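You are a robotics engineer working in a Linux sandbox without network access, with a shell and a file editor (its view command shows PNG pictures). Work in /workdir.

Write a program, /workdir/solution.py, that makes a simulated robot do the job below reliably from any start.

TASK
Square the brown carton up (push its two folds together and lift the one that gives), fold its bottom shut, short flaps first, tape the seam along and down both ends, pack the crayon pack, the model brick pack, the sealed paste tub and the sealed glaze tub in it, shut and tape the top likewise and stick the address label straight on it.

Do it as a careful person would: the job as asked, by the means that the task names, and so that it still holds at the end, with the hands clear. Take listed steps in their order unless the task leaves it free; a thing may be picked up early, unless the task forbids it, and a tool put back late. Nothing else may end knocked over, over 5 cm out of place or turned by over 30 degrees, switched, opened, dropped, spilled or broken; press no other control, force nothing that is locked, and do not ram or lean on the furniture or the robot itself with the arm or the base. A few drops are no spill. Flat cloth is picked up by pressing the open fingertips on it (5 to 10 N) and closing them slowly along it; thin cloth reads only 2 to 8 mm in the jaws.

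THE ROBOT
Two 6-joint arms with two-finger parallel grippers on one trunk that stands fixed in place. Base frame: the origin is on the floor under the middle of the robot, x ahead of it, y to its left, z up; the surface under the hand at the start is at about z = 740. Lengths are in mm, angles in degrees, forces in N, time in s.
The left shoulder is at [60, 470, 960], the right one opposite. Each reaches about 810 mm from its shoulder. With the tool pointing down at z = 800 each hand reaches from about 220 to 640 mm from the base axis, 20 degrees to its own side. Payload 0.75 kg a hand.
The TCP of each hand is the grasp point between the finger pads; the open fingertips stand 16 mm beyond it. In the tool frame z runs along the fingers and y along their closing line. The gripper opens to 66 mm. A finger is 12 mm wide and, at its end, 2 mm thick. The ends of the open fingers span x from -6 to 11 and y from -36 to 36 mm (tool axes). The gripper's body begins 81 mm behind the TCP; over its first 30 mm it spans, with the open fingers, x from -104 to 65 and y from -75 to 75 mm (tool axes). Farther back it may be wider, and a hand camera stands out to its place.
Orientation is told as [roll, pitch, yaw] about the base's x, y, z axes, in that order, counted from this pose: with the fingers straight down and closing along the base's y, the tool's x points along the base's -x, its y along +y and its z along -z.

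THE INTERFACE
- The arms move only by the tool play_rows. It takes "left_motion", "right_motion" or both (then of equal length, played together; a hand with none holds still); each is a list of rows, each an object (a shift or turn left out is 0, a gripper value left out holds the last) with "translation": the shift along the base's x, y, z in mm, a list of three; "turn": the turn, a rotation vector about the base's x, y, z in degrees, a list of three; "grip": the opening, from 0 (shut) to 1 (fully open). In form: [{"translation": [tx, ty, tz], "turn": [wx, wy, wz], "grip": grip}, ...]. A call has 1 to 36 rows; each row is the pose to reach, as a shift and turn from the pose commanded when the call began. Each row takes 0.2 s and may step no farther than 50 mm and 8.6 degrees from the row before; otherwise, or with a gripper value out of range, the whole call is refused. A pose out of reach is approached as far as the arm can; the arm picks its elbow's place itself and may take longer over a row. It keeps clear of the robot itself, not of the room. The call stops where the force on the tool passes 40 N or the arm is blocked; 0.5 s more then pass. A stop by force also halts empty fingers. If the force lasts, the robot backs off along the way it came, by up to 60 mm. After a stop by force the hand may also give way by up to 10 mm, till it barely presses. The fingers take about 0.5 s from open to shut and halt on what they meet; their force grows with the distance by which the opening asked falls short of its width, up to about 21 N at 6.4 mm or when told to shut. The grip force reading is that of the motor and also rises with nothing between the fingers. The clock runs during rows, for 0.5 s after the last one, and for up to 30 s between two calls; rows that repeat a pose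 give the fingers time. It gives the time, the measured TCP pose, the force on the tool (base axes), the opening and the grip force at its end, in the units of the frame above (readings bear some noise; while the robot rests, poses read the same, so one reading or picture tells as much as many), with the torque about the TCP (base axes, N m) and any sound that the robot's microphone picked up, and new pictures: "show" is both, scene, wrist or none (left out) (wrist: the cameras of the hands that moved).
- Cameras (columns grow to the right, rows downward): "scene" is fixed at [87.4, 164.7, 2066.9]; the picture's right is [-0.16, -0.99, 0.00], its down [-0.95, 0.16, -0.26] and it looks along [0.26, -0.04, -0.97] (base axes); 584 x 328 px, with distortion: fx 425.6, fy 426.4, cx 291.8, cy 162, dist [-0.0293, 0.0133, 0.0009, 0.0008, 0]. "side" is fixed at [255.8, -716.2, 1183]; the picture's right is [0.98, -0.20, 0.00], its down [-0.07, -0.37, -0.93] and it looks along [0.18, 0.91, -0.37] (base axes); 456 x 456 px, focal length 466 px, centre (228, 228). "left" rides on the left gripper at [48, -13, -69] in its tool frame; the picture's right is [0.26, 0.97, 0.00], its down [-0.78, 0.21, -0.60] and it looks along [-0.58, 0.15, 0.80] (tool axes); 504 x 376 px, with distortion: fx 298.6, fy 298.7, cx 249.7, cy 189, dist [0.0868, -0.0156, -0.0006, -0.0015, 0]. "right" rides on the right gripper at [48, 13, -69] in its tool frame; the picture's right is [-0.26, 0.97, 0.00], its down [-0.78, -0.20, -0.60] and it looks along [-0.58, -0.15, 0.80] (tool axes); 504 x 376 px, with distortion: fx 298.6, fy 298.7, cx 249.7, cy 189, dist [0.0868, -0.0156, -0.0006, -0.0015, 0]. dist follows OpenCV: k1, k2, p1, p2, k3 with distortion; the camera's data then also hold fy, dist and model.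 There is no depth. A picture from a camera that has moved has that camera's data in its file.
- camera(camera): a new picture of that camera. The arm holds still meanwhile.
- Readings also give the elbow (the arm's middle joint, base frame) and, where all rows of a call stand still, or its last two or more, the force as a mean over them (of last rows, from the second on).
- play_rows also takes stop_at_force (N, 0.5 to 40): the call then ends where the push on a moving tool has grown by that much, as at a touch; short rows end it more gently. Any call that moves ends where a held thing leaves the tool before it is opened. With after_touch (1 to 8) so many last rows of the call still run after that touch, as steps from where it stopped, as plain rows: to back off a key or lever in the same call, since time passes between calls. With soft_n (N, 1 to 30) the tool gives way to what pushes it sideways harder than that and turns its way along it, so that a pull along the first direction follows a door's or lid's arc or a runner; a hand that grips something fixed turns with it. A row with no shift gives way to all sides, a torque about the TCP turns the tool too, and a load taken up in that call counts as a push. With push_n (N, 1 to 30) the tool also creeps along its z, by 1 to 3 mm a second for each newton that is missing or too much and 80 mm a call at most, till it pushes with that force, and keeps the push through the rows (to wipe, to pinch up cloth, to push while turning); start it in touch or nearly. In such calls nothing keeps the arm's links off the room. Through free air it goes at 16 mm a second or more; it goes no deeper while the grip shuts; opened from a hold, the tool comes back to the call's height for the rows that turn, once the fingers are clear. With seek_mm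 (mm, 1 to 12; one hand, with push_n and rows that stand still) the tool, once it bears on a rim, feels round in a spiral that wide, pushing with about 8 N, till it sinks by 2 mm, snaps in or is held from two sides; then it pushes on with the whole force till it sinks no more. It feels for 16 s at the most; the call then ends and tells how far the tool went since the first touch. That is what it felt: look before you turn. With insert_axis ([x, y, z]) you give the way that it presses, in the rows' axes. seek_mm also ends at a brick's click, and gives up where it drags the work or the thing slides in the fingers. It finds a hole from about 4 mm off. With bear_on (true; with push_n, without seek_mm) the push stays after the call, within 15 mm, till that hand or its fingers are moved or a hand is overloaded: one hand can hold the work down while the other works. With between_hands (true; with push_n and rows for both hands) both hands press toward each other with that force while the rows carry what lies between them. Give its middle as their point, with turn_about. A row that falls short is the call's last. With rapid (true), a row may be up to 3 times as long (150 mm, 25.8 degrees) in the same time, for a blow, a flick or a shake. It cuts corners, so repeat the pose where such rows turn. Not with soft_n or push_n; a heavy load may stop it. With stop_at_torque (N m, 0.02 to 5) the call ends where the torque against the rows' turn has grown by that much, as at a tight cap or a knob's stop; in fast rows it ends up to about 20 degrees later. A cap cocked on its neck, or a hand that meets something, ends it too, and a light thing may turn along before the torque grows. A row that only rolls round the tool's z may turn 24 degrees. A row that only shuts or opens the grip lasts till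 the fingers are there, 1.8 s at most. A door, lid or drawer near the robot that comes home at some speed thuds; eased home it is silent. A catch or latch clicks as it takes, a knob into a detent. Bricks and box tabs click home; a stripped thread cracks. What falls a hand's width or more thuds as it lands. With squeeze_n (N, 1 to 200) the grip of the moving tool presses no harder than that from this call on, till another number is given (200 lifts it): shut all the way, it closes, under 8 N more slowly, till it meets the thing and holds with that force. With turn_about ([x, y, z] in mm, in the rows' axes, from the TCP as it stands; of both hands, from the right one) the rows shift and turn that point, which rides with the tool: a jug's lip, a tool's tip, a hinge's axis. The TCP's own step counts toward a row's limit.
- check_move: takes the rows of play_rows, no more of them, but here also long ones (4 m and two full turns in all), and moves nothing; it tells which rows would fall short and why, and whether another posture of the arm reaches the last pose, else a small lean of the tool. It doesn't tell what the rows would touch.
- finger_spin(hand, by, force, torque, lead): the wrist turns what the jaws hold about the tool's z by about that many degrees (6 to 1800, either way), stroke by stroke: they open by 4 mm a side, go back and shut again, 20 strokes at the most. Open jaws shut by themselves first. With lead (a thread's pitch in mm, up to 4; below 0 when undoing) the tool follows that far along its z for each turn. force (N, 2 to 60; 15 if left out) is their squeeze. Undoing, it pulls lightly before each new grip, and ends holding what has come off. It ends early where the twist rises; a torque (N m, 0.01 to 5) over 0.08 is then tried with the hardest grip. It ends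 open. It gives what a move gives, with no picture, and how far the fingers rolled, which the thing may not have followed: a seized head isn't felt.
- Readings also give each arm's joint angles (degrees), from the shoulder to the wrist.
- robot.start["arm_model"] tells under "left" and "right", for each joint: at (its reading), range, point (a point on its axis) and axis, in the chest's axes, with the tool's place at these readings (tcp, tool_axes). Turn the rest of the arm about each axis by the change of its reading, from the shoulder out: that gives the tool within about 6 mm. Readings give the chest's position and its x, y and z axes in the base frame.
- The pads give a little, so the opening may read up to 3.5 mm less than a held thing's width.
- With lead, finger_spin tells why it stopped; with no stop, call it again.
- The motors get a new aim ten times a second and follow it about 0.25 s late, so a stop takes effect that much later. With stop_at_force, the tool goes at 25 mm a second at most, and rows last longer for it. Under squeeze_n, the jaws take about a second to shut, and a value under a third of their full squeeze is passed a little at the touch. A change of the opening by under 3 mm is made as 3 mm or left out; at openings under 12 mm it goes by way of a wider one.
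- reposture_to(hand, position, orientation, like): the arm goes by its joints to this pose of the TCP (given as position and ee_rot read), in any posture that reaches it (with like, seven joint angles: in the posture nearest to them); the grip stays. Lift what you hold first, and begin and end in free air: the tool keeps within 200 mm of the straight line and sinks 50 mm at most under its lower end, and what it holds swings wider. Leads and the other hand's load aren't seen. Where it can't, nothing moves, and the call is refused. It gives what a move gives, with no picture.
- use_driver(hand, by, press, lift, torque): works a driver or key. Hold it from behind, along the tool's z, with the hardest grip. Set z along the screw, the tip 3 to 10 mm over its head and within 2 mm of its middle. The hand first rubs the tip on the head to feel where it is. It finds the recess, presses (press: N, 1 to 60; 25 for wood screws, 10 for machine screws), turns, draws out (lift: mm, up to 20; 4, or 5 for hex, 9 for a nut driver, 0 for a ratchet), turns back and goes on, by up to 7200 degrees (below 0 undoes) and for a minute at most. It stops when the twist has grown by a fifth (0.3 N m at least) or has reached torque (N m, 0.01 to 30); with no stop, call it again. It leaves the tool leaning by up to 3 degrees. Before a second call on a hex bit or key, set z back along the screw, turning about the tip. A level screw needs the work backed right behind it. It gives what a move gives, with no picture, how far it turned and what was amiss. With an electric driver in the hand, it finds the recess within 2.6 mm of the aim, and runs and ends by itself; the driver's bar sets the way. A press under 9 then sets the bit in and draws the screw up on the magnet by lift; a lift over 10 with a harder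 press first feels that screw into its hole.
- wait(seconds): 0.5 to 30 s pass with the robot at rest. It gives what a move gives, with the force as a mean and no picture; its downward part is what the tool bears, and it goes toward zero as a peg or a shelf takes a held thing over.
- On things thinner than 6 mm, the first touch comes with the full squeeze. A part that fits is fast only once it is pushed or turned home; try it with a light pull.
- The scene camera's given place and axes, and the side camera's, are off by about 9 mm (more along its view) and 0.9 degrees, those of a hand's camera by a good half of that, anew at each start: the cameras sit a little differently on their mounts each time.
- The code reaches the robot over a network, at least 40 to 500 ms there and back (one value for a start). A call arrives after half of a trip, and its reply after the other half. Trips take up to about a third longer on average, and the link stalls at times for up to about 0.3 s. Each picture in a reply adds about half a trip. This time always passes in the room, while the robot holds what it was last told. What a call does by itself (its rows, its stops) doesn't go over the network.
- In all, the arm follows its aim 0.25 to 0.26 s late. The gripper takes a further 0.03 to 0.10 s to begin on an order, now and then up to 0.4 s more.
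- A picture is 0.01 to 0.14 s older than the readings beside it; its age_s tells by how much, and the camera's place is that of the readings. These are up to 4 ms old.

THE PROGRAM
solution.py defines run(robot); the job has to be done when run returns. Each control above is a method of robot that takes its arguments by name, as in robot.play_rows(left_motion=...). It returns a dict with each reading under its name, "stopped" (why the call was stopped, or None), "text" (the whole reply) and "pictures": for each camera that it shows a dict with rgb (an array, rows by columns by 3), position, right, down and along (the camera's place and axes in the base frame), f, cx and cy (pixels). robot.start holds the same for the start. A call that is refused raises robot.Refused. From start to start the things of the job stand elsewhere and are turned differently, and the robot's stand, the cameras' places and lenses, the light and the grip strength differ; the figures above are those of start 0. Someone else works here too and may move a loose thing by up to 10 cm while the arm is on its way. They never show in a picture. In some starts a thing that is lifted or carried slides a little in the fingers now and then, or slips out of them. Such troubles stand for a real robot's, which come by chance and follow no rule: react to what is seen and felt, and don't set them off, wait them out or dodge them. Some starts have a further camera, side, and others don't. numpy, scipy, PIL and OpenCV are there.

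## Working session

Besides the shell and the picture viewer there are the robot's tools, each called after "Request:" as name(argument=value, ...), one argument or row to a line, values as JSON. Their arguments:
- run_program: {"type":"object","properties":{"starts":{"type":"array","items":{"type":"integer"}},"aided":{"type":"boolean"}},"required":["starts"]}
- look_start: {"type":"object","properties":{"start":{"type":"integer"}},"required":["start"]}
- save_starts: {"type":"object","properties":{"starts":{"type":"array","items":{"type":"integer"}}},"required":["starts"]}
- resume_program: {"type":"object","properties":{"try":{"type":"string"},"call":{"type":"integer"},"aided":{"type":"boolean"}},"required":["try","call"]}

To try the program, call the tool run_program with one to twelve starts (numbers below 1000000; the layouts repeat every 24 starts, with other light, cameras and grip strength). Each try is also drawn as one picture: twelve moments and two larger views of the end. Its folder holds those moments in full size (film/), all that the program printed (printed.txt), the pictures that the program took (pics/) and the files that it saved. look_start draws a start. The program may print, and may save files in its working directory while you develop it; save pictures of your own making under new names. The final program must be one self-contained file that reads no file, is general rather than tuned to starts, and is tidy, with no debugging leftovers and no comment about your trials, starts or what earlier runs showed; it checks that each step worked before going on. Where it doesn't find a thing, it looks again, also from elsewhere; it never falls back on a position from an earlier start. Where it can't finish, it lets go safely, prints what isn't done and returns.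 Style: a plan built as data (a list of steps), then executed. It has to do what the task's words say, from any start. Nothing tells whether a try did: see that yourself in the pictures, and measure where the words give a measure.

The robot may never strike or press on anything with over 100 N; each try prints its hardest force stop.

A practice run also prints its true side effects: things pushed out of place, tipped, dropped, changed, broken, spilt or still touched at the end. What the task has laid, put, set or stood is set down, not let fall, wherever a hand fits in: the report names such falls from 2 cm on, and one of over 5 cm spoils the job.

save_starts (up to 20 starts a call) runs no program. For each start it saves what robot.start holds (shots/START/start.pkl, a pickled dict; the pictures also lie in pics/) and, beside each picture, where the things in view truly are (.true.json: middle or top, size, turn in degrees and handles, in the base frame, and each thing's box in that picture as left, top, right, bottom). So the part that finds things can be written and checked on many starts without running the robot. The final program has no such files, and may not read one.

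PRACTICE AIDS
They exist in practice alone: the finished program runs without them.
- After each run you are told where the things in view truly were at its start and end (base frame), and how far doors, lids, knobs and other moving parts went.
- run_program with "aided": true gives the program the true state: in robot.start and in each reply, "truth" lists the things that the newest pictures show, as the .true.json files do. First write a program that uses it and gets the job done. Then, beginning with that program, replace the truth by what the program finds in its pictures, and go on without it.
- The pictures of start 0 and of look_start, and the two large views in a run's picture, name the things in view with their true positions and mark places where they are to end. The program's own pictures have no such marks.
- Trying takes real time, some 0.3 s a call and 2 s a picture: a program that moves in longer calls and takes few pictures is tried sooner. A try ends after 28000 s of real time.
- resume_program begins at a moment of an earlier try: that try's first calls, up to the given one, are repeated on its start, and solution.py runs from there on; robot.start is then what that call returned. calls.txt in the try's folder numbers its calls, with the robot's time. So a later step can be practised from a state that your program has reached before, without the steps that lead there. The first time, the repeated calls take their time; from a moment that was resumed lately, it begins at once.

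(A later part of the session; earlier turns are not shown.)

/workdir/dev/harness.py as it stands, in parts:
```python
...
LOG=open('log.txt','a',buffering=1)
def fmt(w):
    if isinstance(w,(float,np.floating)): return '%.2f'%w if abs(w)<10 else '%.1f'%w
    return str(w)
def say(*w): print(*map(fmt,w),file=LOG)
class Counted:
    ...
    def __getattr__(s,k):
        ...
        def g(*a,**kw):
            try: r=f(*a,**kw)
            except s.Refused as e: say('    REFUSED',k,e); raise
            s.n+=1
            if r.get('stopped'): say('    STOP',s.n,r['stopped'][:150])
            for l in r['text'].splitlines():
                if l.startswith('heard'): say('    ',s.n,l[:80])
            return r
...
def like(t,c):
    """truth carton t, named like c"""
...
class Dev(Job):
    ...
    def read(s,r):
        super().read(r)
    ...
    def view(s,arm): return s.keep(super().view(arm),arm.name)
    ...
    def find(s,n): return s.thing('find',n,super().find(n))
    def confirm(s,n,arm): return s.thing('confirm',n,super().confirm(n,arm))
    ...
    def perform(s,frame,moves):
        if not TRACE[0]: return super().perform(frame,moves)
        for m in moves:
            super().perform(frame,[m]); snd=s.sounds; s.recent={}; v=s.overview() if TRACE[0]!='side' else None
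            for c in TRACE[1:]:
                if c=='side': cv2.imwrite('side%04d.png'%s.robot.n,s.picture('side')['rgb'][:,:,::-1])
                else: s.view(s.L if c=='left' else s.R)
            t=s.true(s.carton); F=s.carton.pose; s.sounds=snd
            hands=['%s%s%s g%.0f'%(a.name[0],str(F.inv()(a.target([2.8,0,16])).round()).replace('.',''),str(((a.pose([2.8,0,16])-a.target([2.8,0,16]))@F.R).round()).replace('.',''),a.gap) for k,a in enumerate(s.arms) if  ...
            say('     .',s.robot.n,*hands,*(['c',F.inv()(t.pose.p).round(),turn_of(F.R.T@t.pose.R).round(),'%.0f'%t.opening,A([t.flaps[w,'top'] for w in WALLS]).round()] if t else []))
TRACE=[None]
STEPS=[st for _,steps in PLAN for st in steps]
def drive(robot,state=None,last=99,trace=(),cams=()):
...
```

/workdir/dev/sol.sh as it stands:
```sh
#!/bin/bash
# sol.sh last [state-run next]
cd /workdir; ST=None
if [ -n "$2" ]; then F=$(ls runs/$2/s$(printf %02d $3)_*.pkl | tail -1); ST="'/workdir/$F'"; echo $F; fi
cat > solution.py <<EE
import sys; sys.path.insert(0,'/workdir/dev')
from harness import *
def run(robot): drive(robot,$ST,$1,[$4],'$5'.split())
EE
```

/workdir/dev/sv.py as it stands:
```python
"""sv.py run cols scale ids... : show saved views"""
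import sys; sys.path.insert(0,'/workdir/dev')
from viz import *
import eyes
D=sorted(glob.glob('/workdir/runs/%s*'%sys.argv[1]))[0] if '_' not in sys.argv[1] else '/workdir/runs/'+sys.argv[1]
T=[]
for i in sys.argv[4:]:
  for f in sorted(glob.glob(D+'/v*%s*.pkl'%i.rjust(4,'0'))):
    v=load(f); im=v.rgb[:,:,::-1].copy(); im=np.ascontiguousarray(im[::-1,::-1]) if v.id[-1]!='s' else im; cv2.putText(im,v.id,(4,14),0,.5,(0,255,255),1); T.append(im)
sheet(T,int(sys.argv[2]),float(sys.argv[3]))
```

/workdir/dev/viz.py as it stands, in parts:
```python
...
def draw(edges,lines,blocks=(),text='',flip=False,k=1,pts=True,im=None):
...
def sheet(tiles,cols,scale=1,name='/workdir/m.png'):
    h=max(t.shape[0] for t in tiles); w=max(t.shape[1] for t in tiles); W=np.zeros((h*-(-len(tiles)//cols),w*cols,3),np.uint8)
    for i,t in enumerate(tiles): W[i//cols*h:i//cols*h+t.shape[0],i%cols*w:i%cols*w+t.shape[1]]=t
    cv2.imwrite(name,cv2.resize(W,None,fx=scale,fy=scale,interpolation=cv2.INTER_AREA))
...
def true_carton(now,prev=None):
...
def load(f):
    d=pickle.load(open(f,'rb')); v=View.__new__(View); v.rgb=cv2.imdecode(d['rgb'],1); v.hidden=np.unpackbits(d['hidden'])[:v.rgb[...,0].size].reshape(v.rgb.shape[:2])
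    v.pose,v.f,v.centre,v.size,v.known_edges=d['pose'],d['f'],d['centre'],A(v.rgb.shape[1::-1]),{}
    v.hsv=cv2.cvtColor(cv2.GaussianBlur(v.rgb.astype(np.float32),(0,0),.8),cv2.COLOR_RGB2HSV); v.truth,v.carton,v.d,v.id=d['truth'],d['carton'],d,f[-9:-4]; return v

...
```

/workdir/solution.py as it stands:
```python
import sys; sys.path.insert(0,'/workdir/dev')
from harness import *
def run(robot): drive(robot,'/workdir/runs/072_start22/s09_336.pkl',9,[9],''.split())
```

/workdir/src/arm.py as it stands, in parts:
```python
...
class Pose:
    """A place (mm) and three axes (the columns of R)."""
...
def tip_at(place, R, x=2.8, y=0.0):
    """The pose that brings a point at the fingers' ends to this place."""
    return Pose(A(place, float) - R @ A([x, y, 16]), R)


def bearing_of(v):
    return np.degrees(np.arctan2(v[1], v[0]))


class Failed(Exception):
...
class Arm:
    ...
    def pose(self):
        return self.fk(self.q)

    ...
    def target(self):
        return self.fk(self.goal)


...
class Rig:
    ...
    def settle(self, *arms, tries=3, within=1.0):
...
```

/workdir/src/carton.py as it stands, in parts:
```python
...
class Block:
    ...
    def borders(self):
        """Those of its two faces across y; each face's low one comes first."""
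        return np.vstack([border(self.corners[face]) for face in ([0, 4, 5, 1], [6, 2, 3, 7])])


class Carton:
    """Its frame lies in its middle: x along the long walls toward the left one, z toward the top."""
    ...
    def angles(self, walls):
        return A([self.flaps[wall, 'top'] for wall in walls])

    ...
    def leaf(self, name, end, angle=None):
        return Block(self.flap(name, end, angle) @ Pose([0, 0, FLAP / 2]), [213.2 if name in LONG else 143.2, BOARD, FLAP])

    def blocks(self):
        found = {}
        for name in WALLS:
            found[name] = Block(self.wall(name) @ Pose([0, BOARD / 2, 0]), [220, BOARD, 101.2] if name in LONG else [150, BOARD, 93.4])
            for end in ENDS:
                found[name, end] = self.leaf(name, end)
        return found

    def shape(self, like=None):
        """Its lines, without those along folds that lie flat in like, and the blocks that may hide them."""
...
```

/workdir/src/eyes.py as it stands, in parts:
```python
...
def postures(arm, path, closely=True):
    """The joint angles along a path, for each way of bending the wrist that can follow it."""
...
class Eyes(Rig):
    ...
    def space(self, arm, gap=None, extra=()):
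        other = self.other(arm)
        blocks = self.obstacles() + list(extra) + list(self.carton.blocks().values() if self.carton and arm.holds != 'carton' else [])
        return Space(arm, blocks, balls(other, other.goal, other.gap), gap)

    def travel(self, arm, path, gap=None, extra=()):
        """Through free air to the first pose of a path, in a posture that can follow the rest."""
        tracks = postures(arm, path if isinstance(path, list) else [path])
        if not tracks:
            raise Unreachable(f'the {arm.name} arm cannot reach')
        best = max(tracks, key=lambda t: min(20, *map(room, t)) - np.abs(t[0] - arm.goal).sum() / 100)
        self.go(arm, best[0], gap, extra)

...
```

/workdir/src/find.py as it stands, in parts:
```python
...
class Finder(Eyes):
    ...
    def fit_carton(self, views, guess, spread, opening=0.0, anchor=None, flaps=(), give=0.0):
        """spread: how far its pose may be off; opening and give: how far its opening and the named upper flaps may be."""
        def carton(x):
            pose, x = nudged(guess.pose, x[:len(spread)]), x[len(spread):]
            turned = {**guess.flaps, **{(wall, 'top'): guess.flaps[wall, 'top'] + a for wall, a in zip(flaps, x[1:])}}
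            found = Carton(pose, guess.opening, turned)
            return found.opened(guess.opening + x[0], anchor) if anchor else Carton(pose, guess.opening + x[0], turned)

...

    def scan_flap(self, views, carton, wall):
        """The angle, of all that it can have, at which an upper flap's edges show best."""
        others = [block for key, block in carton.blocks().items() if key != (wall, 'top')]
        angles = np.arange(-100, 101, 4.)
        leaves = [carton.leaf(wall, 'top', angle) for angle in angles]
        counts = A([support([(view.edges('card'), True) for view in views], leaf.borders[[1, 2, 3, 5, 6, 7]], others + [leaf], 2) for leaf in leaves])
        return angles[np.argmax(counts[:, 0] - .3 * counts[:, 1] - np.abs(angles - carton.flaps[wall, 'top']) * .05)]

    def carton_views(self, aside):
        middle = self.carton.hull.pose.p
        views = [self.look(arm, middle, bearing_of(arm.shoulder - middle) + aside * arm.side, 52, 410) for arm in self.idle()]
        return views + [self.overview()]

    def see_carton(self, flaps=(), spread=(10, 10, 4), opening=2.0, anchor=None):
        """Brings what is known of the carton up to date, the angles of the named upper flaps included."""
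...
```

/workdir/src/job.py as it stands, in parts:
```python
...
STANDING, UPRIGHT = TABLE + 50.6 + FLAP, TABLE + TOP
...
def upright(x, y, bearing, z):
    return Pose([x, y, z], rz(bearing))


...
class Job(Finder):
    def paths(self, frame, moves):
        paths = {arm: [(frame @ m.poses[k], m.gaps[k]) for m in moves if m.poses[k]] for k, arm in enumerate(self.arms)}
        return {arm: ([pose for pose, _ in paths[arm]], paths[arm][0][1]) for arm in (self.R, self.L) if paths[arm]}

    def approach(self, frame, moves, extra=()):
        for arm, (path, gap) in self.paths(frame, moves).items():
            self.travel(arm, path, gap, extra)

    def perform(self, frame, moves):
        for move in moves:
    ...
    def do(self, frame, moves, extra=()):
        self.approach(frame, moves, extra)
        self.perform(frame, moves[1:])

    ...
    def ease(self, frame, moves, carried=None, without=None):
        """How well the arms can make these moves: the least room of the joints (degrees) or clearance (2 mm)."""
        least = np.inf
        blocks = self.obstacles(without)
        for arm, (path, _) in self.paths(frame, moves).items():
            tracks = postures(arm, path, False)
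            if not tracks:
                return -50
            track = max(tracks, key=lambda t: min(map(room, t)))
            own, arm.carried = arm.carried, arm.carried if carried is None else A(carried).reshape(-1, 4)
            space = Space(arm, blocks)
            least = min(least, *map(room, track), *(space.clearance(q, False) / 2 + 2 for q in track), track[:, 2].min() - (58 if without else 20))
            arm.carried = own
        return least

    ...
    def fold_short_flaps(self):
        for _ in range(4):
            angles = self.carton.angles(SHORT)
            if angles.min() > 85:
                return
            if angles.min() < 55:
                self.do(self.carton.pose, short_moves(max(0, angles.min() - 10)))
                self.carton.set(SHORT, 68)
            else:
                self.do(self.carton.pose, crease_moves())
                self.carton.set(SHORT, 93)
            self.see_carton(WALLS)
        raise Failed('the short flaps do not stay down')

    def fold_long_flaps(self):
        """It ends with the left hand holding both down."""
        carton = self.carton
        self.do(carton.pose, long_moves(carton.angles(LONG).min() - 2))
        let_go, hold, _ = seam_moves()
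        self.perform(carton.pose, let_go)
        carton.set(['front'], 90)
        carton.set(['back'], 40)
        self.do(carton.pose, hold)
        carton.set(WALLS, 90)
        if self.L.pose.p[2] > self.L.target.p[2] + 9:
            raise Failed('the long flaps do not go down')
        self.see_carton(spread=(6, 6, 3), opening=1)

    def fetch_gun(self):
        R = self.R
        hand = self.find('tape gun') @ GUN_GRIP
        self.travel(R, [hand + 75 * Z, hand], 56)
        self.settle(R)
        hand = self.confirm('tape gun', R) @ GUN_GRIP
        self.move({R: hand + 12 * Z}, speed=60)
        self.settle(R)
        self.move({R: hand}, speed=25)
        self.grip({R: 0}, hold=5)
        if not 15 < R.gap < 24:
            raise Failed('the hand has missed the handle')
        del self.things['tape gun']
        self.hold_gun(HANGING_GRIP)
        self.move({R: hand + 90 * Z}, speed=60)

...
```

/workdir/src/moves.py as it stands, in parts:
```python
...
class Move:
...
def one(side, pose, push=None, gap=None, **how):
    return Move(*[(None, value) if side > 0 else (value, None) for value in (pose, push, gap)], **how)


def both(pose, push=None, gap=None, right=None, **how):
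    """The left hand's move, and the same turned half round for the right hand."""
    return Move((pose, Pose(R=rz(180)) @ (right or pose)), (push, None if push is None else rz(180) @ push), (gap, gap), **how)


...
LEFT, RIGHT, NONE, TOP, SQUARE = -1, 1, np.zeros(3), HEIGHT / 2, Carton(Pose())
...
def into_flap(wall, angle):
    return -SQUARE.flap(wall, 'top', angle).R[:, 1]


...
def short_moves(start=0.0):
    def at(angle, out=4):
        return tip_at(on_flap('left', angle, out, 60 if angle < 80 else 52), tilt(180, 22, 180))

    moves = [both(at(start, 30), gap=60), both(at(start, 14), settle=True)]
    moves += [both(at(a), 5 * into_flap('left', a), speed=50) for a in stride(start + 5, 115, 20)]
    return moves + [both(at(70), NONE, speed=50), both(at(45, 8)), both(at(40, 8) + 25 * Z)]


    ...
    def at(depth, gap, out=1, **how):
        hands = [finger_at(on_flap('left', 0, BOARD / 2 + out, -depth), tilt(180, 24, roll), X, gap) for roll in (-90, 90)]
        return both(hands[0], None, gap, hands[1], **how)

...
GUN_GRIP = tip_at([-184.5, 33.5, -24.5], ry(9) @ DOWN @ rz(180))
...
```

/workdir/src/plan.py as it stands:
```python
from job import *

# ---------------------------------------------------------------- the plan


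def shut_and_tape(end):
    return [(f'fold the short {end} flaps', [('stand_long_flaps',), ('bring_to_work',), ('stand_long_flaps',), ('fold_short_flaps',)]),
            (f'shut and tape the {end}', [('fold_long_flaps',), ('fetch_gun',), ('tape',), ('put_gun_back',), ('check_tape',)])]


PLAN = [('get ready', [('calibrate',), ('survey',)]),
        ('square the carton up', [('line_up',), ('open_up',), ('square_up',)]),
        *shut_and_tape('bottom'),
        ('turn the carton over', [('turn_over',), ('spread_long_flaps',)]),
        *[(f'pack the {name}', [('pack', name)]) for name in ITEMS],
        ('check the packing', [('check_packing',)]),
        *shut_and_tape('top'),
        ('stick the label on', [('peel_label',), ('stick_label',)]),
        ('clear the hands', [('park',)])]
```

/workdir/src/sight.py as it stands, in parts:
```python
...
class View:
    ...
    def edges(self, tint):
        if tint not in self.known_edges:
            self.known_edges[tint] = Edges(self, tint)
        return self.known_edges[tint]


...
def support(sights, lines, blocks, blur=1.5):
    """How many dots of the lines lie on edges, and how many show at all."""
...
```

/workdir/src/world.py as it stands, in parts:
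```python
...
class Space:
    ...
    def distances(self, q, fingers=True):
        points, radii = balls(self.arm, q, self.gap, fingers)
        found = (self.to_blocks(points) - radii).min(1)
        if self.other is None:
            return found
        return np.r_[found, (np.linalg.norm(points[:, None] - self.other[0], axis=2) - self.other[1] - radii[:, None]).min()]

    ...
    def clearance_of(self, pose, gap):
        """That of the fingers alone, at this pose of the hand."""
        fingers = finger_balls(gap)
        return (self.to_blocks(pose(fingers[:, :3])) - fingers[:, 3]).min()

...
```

```bash
cd /workdir; python3 - <<'E'
s=open('src/job.py').read()
s=s.replace("""        for arm, (path, gap) in self.paths(frame, moves).items():
            self.travel(arm, path, gap, extra)
""","""        for arm, (path, gap) in self.paths(frame, moves).items():
            if moves[0].poses[self.arms.index(arm)]:
                self.travel(arm, path, gap, extra)
""")
s=s.replace("""            least = min(least, *map(room, track), *(space""","""            bends = track[:, 4] * np.sign(track[0, 4])
            least = min(least, *map(room, track), bends.min(), *(space""")
s=s.replace("""        hand = self.find('tape gun') @ GUN_GRIP
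        self.travel(R, [hand + 75 * Z, hand], 56)
        self.settle(R)
        hand = self.confirm('tape gun', R) @ GUN_GRIP
""","""        gun = self.find('tape gun')
        twists = [Pose(GUN_GRIP.p, rz(a)) @ Pose(-GUN_GRIP.p) for a in (0, 3, -3, 6, -6, 9, -9)]
        twist = max(twists, key=lambda t: min(4, self.ease(gun @ t, [one(RIGHT, GUN_GRIP + k * Z) for k in (90, 0)])))
        self.travel(R, [gun @ twist @ GUN_GRIP + k * Z for k in (75, 0)], 56)
        self.settle(R)
        self.places['tape gun'] = self.confirm('tape gun', R) @ twist
        hand = self.places['tape gun'] @ GUN_GRIP
""")
s=s.replace("""        if self.L.pose.p[2] > self.L.target.p[2] + 9:
            raise Failed('the long flaps do not go down')
        self.see_carton(spread=(6, 6, 3), opening=1)
""","""        if self.see_carton(LONG, (6, 6, 3)).angles(LONG).min() < 82:
            raise Failed('the long flaps do not stay down')
        self.carton.set(LONG, 90)
""")
s=s.replace("if angles.min() < 55:","if angles.min() < 48:")
open('src/job.py','w').write(s)
s=open('src/moves.py').read()
s=s.replace("both(at(a), 5 * into_flap('left', a), speed=50)","both(at(a), 7 * into_flap('left', a), speed=50)")
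open('src/moves.py','w').write(s)
E
cat > tmp/t11.py <<'E'
import sys; sys.path.insert(0,'/workdir/dev')
from why import *
b=off.job(10); b.carton=Carton(upright(365,-2,95,UPRIGHT)); b.carton.set(LONG,-66); b.carton.flaps.update({(w,'bottom'):90 for w in WALLS})
for n in THINGS: print(n,b.places[n].p.round(),round(bearing_of(b.places[n].R[:,0])))
name='crayon pack'; foot=b.places[name]+-10*Z; b.things.pop(name); space=b.space(b.L,56); floor=b.carton.pose@Pose([0,0,7.3-TOP])
nm=list(ROOM)+[n for n,k in b.things.items() for _ in k]+list(b.carton.blocks())+['arm']
def w(path):
    r=[(min(map(room,t)),*min((space.distances(q,False).min(),nm[space.distances(q,False).argmin()]) for q in t)) for t in postures(b.L,path,False)]
    return ['%.0f %.0f %s'%k for k in r]
for pitch in(-18,-9,0,9,18):
    g=tip_at([0,0,8],ry(pitch)@DOWN)
    print(pitch,[(w([p@g+60*Z,p@g]),round(space.clearance_of(p@g,66))) for p in(foot,foot@Pose(R=rz(180)))],[w([p@g+120*Z,p@g]) for p in [floor@Pose([-22,-15,0],rz(y)) for y in(90,270)]])
E
python3 tmp/t11.py; dev/sol.sh 99 072_start22 9 9
```

```text
crayon pack [422. 173. 758.] 0
model brick pack [512. 263. 765.] 0
paste tub [402. 263. 768.] 0
glaze tub [530. 173. 767.] 0
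tape gun [ 634. -383.  769.] 5
label [624. 297. 815.] -2
-18 [(["37 -18 ('left', 'top')", "14 -18 ('left', 'top')"], -7), (["22 -9 ('front', 'top')", "5 -9 ('front', 'top')"], -6)] [[], ['13 -3 back', '12 -3 back']]
-9 [(["35 -18 ('left', 'top')", "3 -18 ('left', 'top')"], -8), (["28 -7 ('left', 'top')"], -8)] [[], ['11 10 back', '3 10 back']]
0 [(["31 -16 ('left', 'top')"], -7), (["32 -17 ('left', 'top')"], -8)] [["7 -2 ('front', 'top')"], ["5 -2 ('front', 'top')"]]
9 [(["27 -2 ('front', 'top')"], -8), (["35 -18 ('left', 'top')", "3 -18 ('left', 'top')"], -7)] [["11 -11 ('back', 'top')", "3 -11 ('back', 'top')"], []]
18 [(["21 -13 ('front', 'top')", "5 -13 ('front', 'top')"], -3), (["37 -17 ('left', 'top')", "15 -17 ('left', 'top')"], -6)] [["14 -25 ('back', 'top')", "12 -25 ('back', 'top')"], []]
runs/072_start22/s09_336.pkl
```

Request:
resume_program(
  try="072_start22",
  call=336,
  aided=true,
)

```text
start 22: the program ran to its end; ended at 719 s after 64 calls; force stops 0; side effects: carton back bottom is still touched; carton front bottom is still touched; picture: runs/074_start22/film.png
truly, at the start (base frame, mm): crayon pack middle [305.0, 290.0, 758.0], turned -90.0 degrees; brown carton inside top [350.0, -10.0, 818.0], turned -90.0 degrees; model brick pack middle [395.0, 200.0, 765.0], turned -90.0 degrees; sealed paste tub middle [395.0, 310.0, 768.0], turned -90.0 degrees; sealed glaze tub middle [305.0, 182.0, 767.0], turned -90.0 degrees; address label middle [529.0, 245.0, 815.0], turned -90.0 degrees; label feeder middle [555.0, 245.0, 777.0], turned -90.0 degrees; brown carton left bottom flap middle [310.0, 25.0, 748.0], turned to 0.0 degrees (shut 90.0, open 0.0); brown carton front bottom flap middle [306.0, -10.0,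 742.0], turned to 0.0 degrees (shut 90.0, open 0.0); brown carton left wall middle [395.0, 25.0, 748.0], turned to 2.0 degrees (shut 90.0, open 0.0); order parts board middle [350.0, 250.0, 744.0], turned -90.0 degrees; brown carton back wall middle [395.0, -160.0, 751.0], turned to 178.0 degrees (shut 90.0, open 0.0); brown carton back bottom flap middle [306.0, -160.0, 751.0], turned to 0.0 degrees (shut 90.0, open 0.0); brown carton left top flap middle [480.0, 25.0, 748.0], turned to 0.0 degrees (shut 90.0, open 0.0); brown carton front top flap middle [484.0, -10.0, 742.0], turned to 0.0 degrees (shut 90.0, open 0.0); brown carton right bottom flap middle [310.0, -195.0, 744.0], turned to -0.0 degrees (shut 90.0, open 0.0)
truly, at the end (base frame, mm): brown carton middle [349.0, -148.0, 866.0], turned -66.0 degrees; crayon pack middle [305.0, 290.0, 758.0], turned -90.0 degrees; brown carton inside top [419.0, -117.0, 911.0], turned -66.0 degrees; model brick pack middle [395.0, 200.0, 765.0], turned -90.0 degrees; sealed paste tub middle [395.0, 310.0, 768.0], turned -90.0 degrees; address label middle [529.0, 245.0, 815.0], turned -90.0 degrees; brown carton left bottom flap middle [389.0, -53.0, 911.0], turned to 92.9 degrees (shut 90.0, open 0.0); brown carton front bottom flap middle [384.0, -133.0, 918.0], turned to 88.3 degrees (shut 90.0, open 0.0); brown carton left wall middle [376.0, -17.0, 866.0], turned to 87.6 degrees (shut 90.0, open 0.0); brown carton back bottom flap middle [457.0, -107.0, 917.0], turned to 90.4 degrees (shut 90.0, open 0.0); brown carton back wall middle [492.0, -92.0, 866.0], turned to 92.4 degrees (shut 90.0, open 0.0); brown carton right bottom flap middle [451.0, -187.0, 910.0], turned to 94.1 degrees (shut 90.0, open 0.0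); brown carton left top flap middle [376.0, -17.0, 781.0], turned to 0.0 degrees (shut 90.0, open 0.0); brown carton front top flap middle [348.0, -148.0, 778.0], turned to -1.1 degrees (shut 90.0, open 0.0); brown carton right wall middle [465.0, -222.0, 866.0], turned to 87.6 degrees (shut 90.0, open 0.0); brown carton back top flap middle [490.0, -93.0, 778.0], turned to 2.6 degrees (shut 90.0, open 0.0)
truly, parts that move: brown carton left bottom flap turns from 90 (shut) to 0 (open) degrees: 0 at the start, 0 to 93 on the way, 92.9 at the end; brown carton front bottom flap turns from 90 (shut) to 0 (open) degrees: 0 at the start, 0 to 90.4 on the way, 88.3 at the end; brown carton left wall turns from 90 (shut) to 0 (open) degrees: 2 at the start, 2 to 89.8 on the way, 87.6 at the end; brown carton back wall turns from 90 (shut) to 0 (open) degrees: 178 at the start, 90.2 to 178 on the way, 92.4 at the end; brown carton back bottom flap turns from 90 (shut) to 0 (open) degrees: 0 at the start, -1.4 to 90.4 on the way, 90.4 at the end; brown carton left top flap turns from 90 (shut) to 0 (open) degrees: 0 at the start, 0 to 0 on the way, 0 at the end; brown carton front top flap turns from 90 (shut) to 0 (open) degrees: 0 at the start, -1.3 to 1.4 on the way, -1.1 at the end; brown carton right bottom flap turns from 90 (shut) to 0 (open) degrees: -0 at the start, -0 to 94.1 on the way, 94.1 at the end
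```

```bash
cd /workdir; cat runs/074_start22/log.txt | cut -c1-220 | tail -n +11
```

```text
     . 367 l[ 5 27 81][-0  2 -4] g0 c [ -0. -12.  -0.] [ 0. -0. -3.] 92 [93. 94. 59. 90.]
     . 369 l[ 5 44 99][ 1 -1 -7] g0 c [ -0. -12.  -0.] [ 0.  0. -3.] 92 [93. 94. 51. 90.]
     . 371 l[  5  62 107][ 1 -2 -4] g0 c [ -0. -12.  -0.] [ 0.  0. -3.] 92 [93. 94. 51. 90.]
     . 373 l[ 55  72 142][-0 -3 -1] g0 c [ -0. -12.  -0.] [ 0.  0. -3.] 92 [93. 94. 51. 90.]
     . 382 l[68 26 95][-1  1  5] g66 c [  0. -12.  -0.] [ 0.  0. -3.] 92 [93. 94. 51. 90.]
     . 384 l[68 14 84][  1   2 -12] g66 c [  0. -12.  -0.] [-0. -0. -3.] 92 [93. 94. 51. 90.]
     . 386 l[68  7 75][  0   6 -11] g66 c [  0. -12.  -0.] [-0.  0. -3.] 92 [93. 94. 56. 90.]
     . 388 l[68  2 65][-0  7 -6] g66 c [  0. -12.  -0.] [-0.  0. -3.] 92 [93. 94. 72. 90.]
     . 390 l[68  0 54][-0  7 -1] g66 c [  0. -12.  -0.] [-0. -0. -3.] 92 [93. 94. 88. 90.]
     . 392 l[68  0 54][ 0  7 -1] g66 c [  0. -12.  -0.] [-0. -0. -3.] 92 [93. 94. 88. 90.]
     . 394 r[-47 -27  90][-1 -0  7] g0 c [  0. -12.  -0.] [-0. -0. -3.] 92 [93. 94. 88. 90.]
    carton 0398r [ 424. -131.  867.] 112 open 92 [90. 90. 89. 52.] share 0.56/263  err [-1.2 -0.6 -0.2  0.3 -0.  -0. ] -1 [93. 94. 88. 90.]
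FAILED @399 Failed('the long flaps do not stay down') fold_long_flaps:249
```

```bash
cd /workdir; cat > dev/cv.py <<'E'
import sys; sys.path.insert(0,'/workdir/dev')
from viz import *
from job import *
from harness import like
class F: start=pickle.load(open('/workdir/shots/22/start.pkl','rb'))
B=Job(F)
def views(run,*ids): return [load(glob.glob('/workdir/runs/%s*/v%s*.pkl'%(run,i))[0]) for i in ids]
def truth(V):
    now={}
    for v in V: now.update(v.truth)
    t=true_carton(now); return like(t.at(V[0].d['G']@t.pose),V[0].carton)
def show(V,c,cols=3,k=1,scale=1): sheet([draw(v.edges('card'),*c.shape(),text=v.id,flip=v.id[-1]!='s',k=k) for v in V],cols,scale)
E
cat > tmp/t12.py <<'E'
from cv import *
V=views('074','0398','0399'); g=V[0].carton
c,f=B.fit_carton(V,g,(6,6,3),2,None,LONG,5); print(c.flaps,f.share)
others=[b for k,b in c.blocks().items() if k!=('front','top')]
for a in range(40,100,4):
    l=c.leaf('front','top',a); k=Carton(c.pose,c.opening,c.flaps); k.set(['front'],a)
    print(a,A(support([(v.edges('card'),True) for v in V],l.borders[[1,2,3,5,6,7]],others+[l],2)),A(support([(v.edges('card'),True) for v in V],*k.shape(),2)))
k=Carton(c.pose,c.opening,c.flaps); k.set(['front'],52)
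sheet([draw(v.edges('card'),*q.shape(),text=v.id,flip=v.id[-1]!='s',k=2)[100:600,250:1000] for q in(c,k) for v in V],2,1)
E
PYTHONPATH=dev python3 tmp/t12.py; rm -f log.txt
```

```text
Traceback (most recent call last):
  File "/workdir/tmp/t12.py", line 1, in <module>
    from cv import *
  File "/workdir/dev/cv.py", line 2, in <module>
    from viz import *
  File "/workdir/dev/viz.py", line 2, in <module>
    from things import *
  File "/workdir/src/things.py", line 1, in <module>
    from sight import *
  File "/workdir/src/sight.py", line 1, in <module>
    from carton import *
  File "/workdir/src/carton.py", line 1, in <module>
    from arm import *
  File "/workdir/src/arm.py", line 1, in <module>
    import numpy as np, cv2
ModuleNotFoundError: No module named 'cv2'
```

View /workdir/m.png

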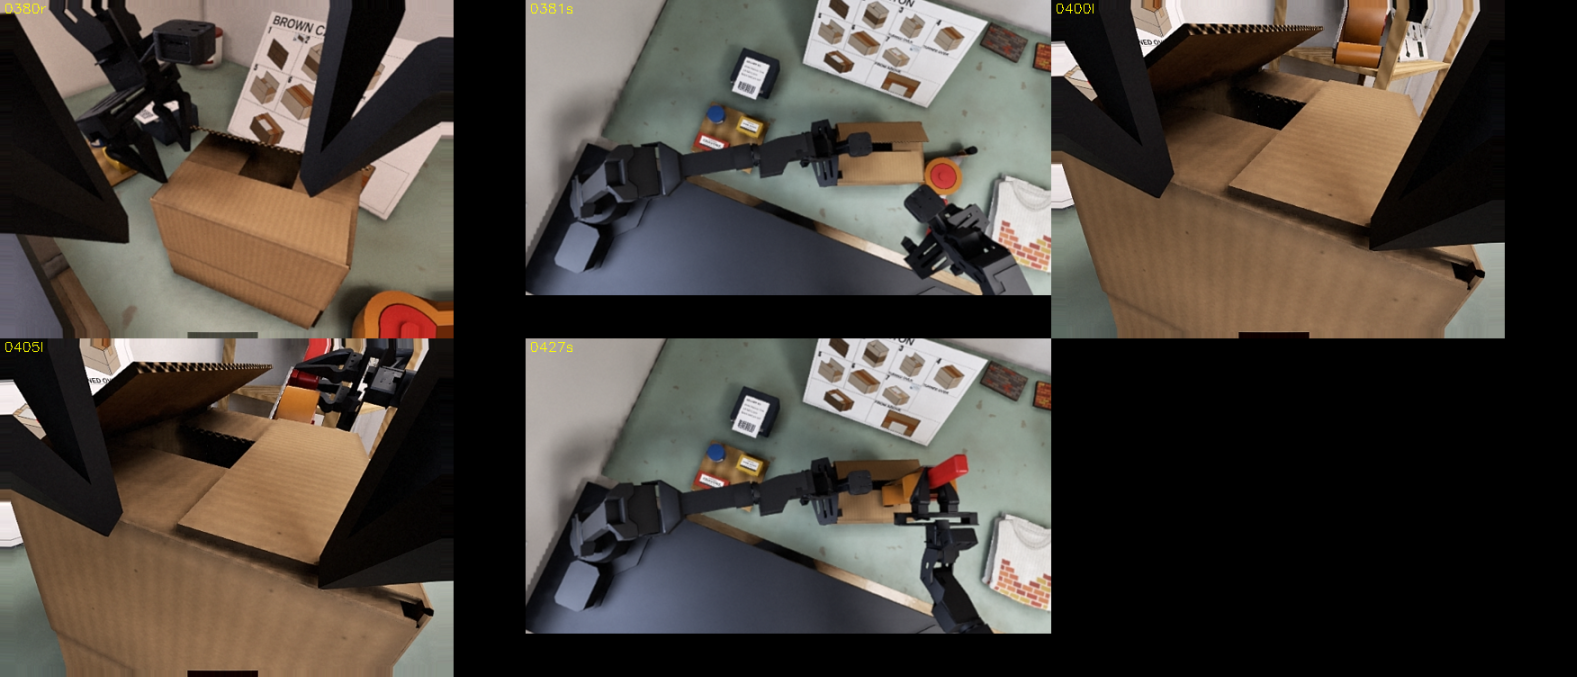

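```bash
cd /workdir; sed -i '1i import sys; sys.path.insert(0,"/workdir/dev")' tmp/t12.py; rm m.png; python3 tmp/t12.py; rm -f log.txt
```

```text
{('left', 'top'): 90, ('left', 'bottom'): 0.0, ('right', 'top'): 90, ('right', 'bottom'): 0.0, ('back', 'top'): np.float64(88.66342830696182), ('back', 'bottom'): 0.0, ('front', 'top'): np.float64(87.54521976761534), ('front', 'bottom'): 0.0} 0.5783370673873
40 [ 5. 50.] [259.6 479. ]
44 [ 5. 49.] [258.5 476. ]
48 [ 3.2 48. ] [256.5 474. ]
52 [31.1 47. ] [282.6 472. ]
56 [ 2.8 47. ] [280.6 494. ]
60 [ 3.1 48. ] [278.7 482. ]
64 [ 3.7 51. ] [279.3 480. ]
68 [ 5.5 52. ] [281.3 478. ]
72 [ 7.5 55. ] [281.5 476. ]
76 [ 9.1 55. ] [283.2 473. ]
80 [10.2 56. ] [284.5 473. ]
84 [12.4 58. ] [288.5 474. ]
88 [15.4 61. ] [296.6 480. ]
92 [12.3 22. ] [293.7 441. ]
96 [3.6 5. ] [285.2 440. ]
```

View /workdir/m.png

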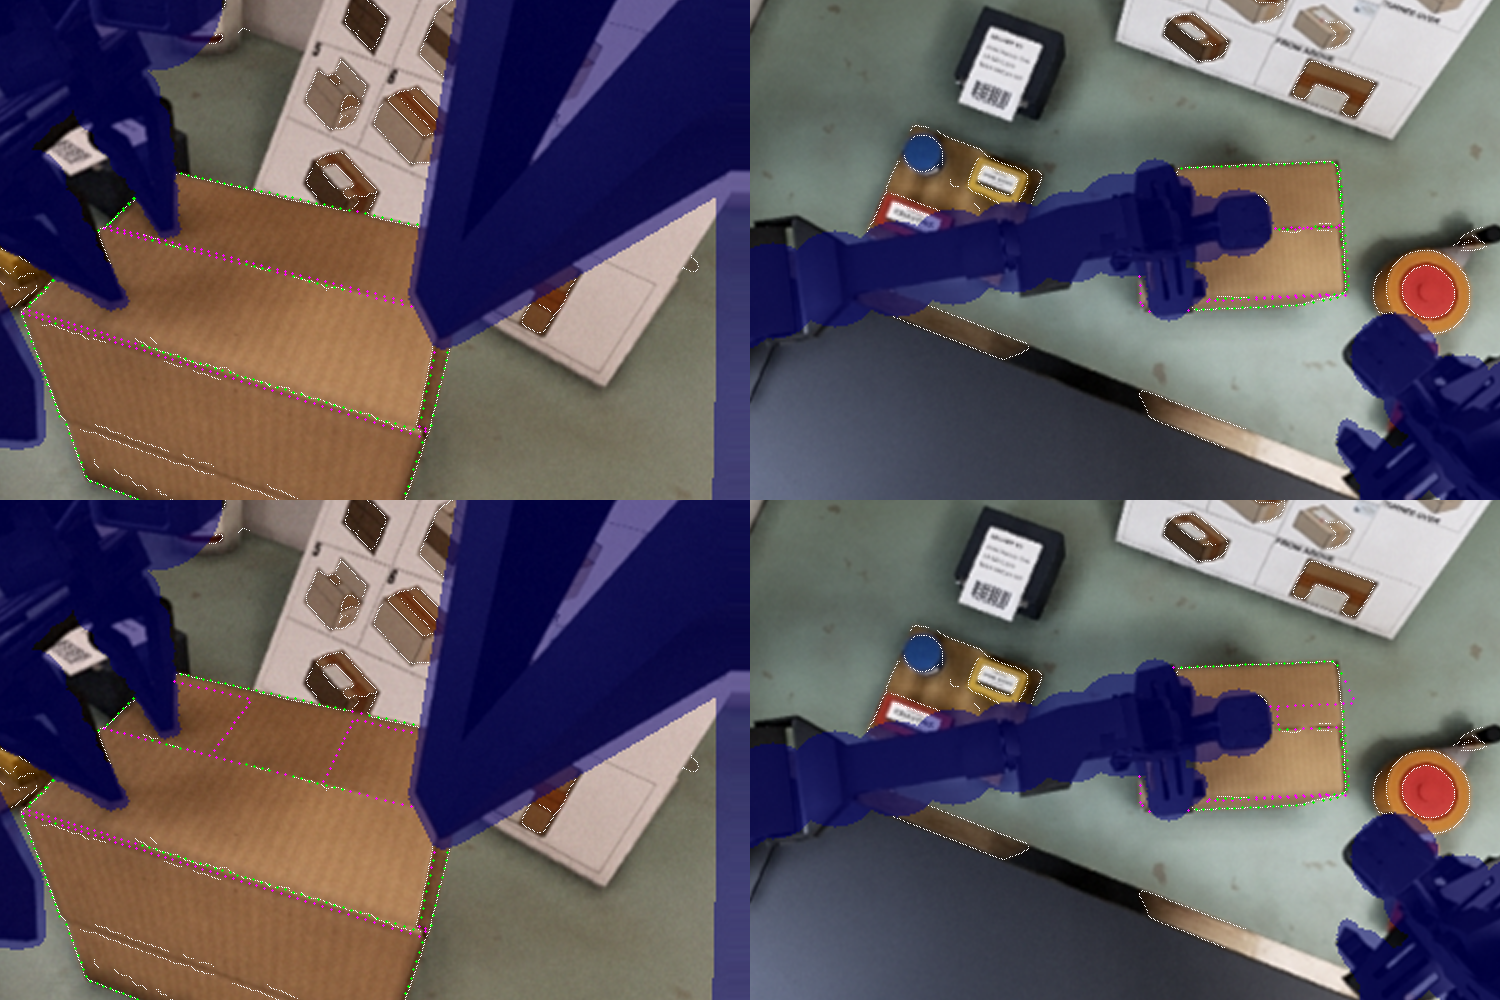

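```bash
cd /workdir; python3 - <<'E'
s=open('src/find.py').read()
a=s.index("    def scan_flap"); b=s.index("    def carton_views")
s=s[:a]+'''    def scan_flap(self, views, carton, wall):
        """The angle of an upper flap, of all that it can have, at which the carton's edges show best."""
        def worth(angle):
            trial = carton.at(carton.pose)
            trial.set([wall], angle)
            found, shown = support([(view.edges('card'), True) for view in views], *trial.shape(), 2)
            return found - .35 * shown - abs(angle - expected) * .05

        expected = carton.flaps[wall, 'top']
        return max([expected, *np.arange(-98, 91 if wall in LONG else 100, 4.)], key=worth)

'''+s[b:]
open('src/find.py','w').write(s)
s=open('src/job.py').read()
s=s.replace("""        carton.set(['back'], 40)
        self.do(carton.pose, hold)
        carton.set(WALLS, 90)
""","""        carton.set(['back'], 45)
        carton = self.see_carton(['back'], (8, 8, 3))
        self.do(carton.pose, hold)
        carton.set(WALLS, 90)
""")
open('src/job.py','w').write(s)
E
dev/sol.sh 99 072_start22 9
```

```text
runs/072_start22/s09_336.pkl
```

Request:
resume_program(
  try="072_start22",
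  call=336,
  aided=true,
)

```text
start 22: the program ran to its end; ended at 942 s after 150 calls; force stops 0; side effects: none; picture: runs/075_start22/film.png
truly, at the start (base frame, mm): crayon pack middle [305.0, 290.0, 758.0], turned -90.0 degrees; brown carton inside top [350.0, -10.0, 818.0], turned -90.0 degrees; model brick pack middle [395.0, 200.0, 765.0], turned -90.0 degrees; sealed paste tub middle [395.0, 310.0, 768.0], turned -90.0 degrees; sealed glaze tub middle [305.0, 182.0, 767.0], turned -90.0 degrees; address label middle [529.0, 245.0, 815.0], turned -90.0 degrees; label feeder middle [555.0, 245.0, 777.0], turned -90.0 degrees; brown carton left bottom flap middle [310.0, 25.0, 748.0], turned to 0.0 degrees (shut 90.0, open 0.0); brown carton front bottom flap middle [306.0, -10.0, 742.0], turned to 0.0 degrees (shut 90.0, open 0.0); brown carton left wall middle [395.0, 25.0, 748.0], turned to 2.0 degrees (shut 90.0, open 0.0); order parts board middle [350.0, 250.0, 744.0], turned -90.0 degrees; brown carton back wall middle [395.0, -160.0, 751.0], turned to 178.0 degrees (shut 90.0, open 0.0); brown carton back bottom flap middle [306.0, -160.0, 751.0], turned to 0.0 degrees (shut 90.0, open 0.0); brown carton left top flap middle [480.0, 25.0, 748.0], turned to 0.0 degrees (shut 90.0, open 0.0); brown carton front top flap middle [484.0, -10.0, 742.0], turned to 0.0 degrees (shut 90.0, open 0.0); brown carton right bottom flap middle [310.0, -195.0, 744.0], turned to -0.0 degrees (shut 90.0, open 0.0)
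truly, at the end (base frame, mm): brown carton middle [346.0, -152.0, 866.0], turned -65.0 degrees; crayon pack middle [305.0, 290.0, 758.0], turned -90.0 degrees; brown carton inside top [416.0, -120.0, 911.0], turned -65.0 degrees; model brick pack middle [395.0, 200.0, 765.0], turned -90.0 degrees; sealed paste tub middle [395.0, 310.0, 768.0], turned -90.0 degrees; sealed glaze tub middle [305.0, 182.0, 767.0], turned -90.0 degrees; address label middle [529.0, 245.0, 815.0], turned -90.0 degrees; brown carton right bottom flap middle [448.0, -189.0, 911.0], turned to 94.1 degrees (shut 90.0, open 0.0); brown carton right wall middle [463.0, -224.0, 866.0], turned to 88.2 degrees (shut 90.0, open 0.0); brown carton left bottom flap middle [385.0, -56.0, 911.0], turned to 92.8 degrees (shut 90.0, open 0.0); brown carton left wall middle [371.0, -20.0, 866.0], turned to 88.2 degrees (shut 90.0, open 0.0); brown carton back bottom flap middle [453.0, -108.0, 917.0], turned to 90.4 degrees (shut 90.0, open 0.0); brown carton front bottom flap middle [381.0, -136.0, 917.0], turned to 90.3 degrees (shut 90.0, open 0.0); brown carton right top flap middle [463.0, -224.0, 782.0], turned to -0.0 degrees (shut 90.0, open 0.0); red tape gun middle [421.0, -398.0, 769.0], turned 0.0 degrees; brown carton left top flap middle [371.0, -20.0, 782.0], turned to 0.0 degrees (shut 90.0, open 0.0)
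truly, parts that move: brown carton left bottom flap turns from 90 (shut) to 0 (open) degrees: 0 at the start, 0 to 93 on the way, 92.8 at the end; brown carton front bottom flap turns from 90 (shut) to 0 (open) degrees: 0 at the start, 0 to 90.4 on the way, 90.3 at the end; brown carton left wall turns from 90 (shut) to 0 (open) degrees: 2 at the start, 2 to 89.8 on the way, 88.2 at the end; brown carton back wall turns from 90 (shut) to 0 (open) degrees: 178 at the start, 90.2 to 178 on the way, 91.8 at the end; brown carton back bottom flap turns from 90 (shut) to 0 (open) degrees: 0 at the start, -1.4 to 90.5 on the way, 90.4 at the end; brown carton left top flap turns from 90 (shut) to 0 (open) degrees: 0 at the start, 0 to 0 on the way, 0 at the end; brown carton front top flap turns from 90 (shut) to 0 (open) degrees: 0 at the start, -1.9 to 1.2 on the way, -0.1 at the end; brown carton right bottom flap turns from 90 (shut) to 0 (open) degrees: -0 at the start, -0 to 94.1 on the way, 94.1 at the end
```

```bash
cd /workdir; cat runs/075_start22/log.txt | cut -c1-220
```

```text
9 fold_long_flaps @336
    carton 0364l [ 420. -131.  867.] 113 open 92 [93. 95. 51. 90.] share 0.70/328  err [-1.5  0.2  0.1  0.2  0.  -0. ] 0 [93. 94. 52. 90.]
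    carton 0381r [ 420. -132.  867.] 113 open 91 [90. 90. 91. 88.] share 0.60/303  err [-1.4 -0.6 -0.   0.3 -0.   0.1] -0 [93. 94. 90. 90.]
10 fetch_gun @382
    find tape gun 388 [ 561. -457.  769.] err [0.3 2.4 0.  0.3]
    confirm tape gun 393 [ 560. -458.  769.] err [-0.5  1.3  0.   0.1]
11 tape @397
    grip 0402l pitch 7.4 [2.1 0.  5.5] share 0.57/69 err [-0.2 -4.2 -0.3] [-1.6 -6.3 -1. ]
    grip 0409l pitch 6.4 [3.4 0.  6.8] share 0.38/89 err [-1.3 -6.9  0.6] [-2.5 -6.5  0.2]
     417 heard: rip
     421 heard: rip
     422 heard: rip
     424 heard: rip
     428 heard: rip
     429 heard: rip, rip
     430 heard: rip
     442 heard: rip, rip
     443 heard: rip, rip, rip
     444 heard: rip
     445 heard: rip
     457 heard: snap
12 put_gun_back @463
13 check_tape @470
    carton 0474l [ 420. -133.  867.] 113 open 91 [90. 90. 70. 90.] share 0.53/461  err [-1.6 -0.2  0.1  0.1  0.  -0. ] -0 [93. 94. 90. 90.]
FAILED @485 Failed('the tape does not hold the flaps') check_tape:319
```

```bash
cd /workdir; ls runs/075_start22/v*.pkl | tr '\n' ' ' | sed 's/runs.075_start22.//g'; python3 dev/sv.py 075 3 1 0402 0409 0474 0478 0479 048
```

```text
v0364l.pkl v0365s.pkl v0381r.pkl v0382s.pkl v0385r.pkl v0388r.pkl v0393r.pkl v0402l.pkl v0403r.pkl v0409l.pkl v0410r.pkl v0474l.pkl v0478r.pkl v0479s.pkl v0482l.pkl v0485r.pkl v0486s.pkl 
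```

View /workdir/m.png

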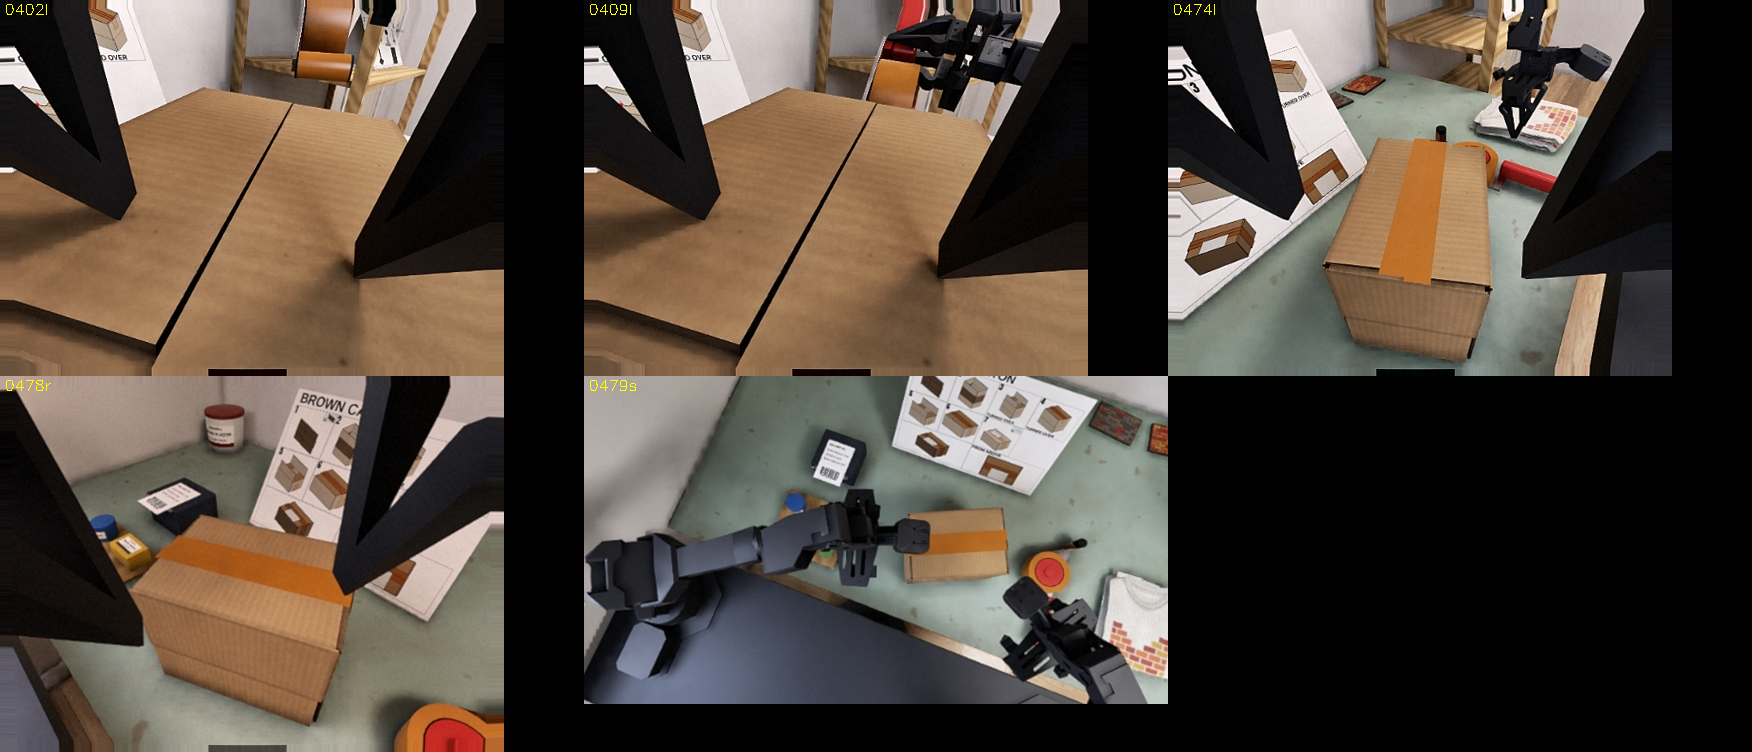

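```bash
cd /workdir; python3 - <<'E'
s=open('dev/harness.py').read()
s=s.replace("            say('     .',s.robot.n,*hands,","""            g=s.recent.get('red tape gun')
            if g and t and s.R.holds:
                T=(s.G.inv()@t.pose).inv(); c,h=T(g['centre']),T(g['handles'][0]); d=c-h; le=np.degrees(np.arctan2(-d[0],-d[2]))+10.25; st=np.degrees(np.arcsin(d[1]/95.5))
                Rg=ry(le)@np.column_stack([-Z,-X,Y]); ro=c+Rg@[141.5,-50.5,0]+[0,d[1]*1.4,-TOP]; W=F.inv()@s.R.target@s.grip_on_gun.inv(); M=F.inv()@s.R.pose@s.grip_on_gun.inv(); lean=lambda P:np.degrees(np.arctan2(-P.R[0,0],-P.R[2,0]))
                hands=['want',(W.p-TOP*Z).round(),'%.0f'%lean(W),'read',(M.p-TOP*Z).round(),'%.0f'%lean(M),'true',ro.round(),'%.0f st%.0f g%.1f'%(le,st,s.R.gap),snd[6:]]
            say('     .',s.robot.n,*hands,""")
s=s.replace("                if l.startswith('heard'): say","                if l.startswith('heard') and not TRACE[0]: say")
s=s.replace("TRACE=[None]\n","").replace("def fmt(w):","TRACE=[None]\ndef fmt(w):")
open('dev/harness.py','w').write(s)
E
dev/sol.sh 11 075_start22 11 11
```

```text
runs/075_start22/s11_397.pkl
```

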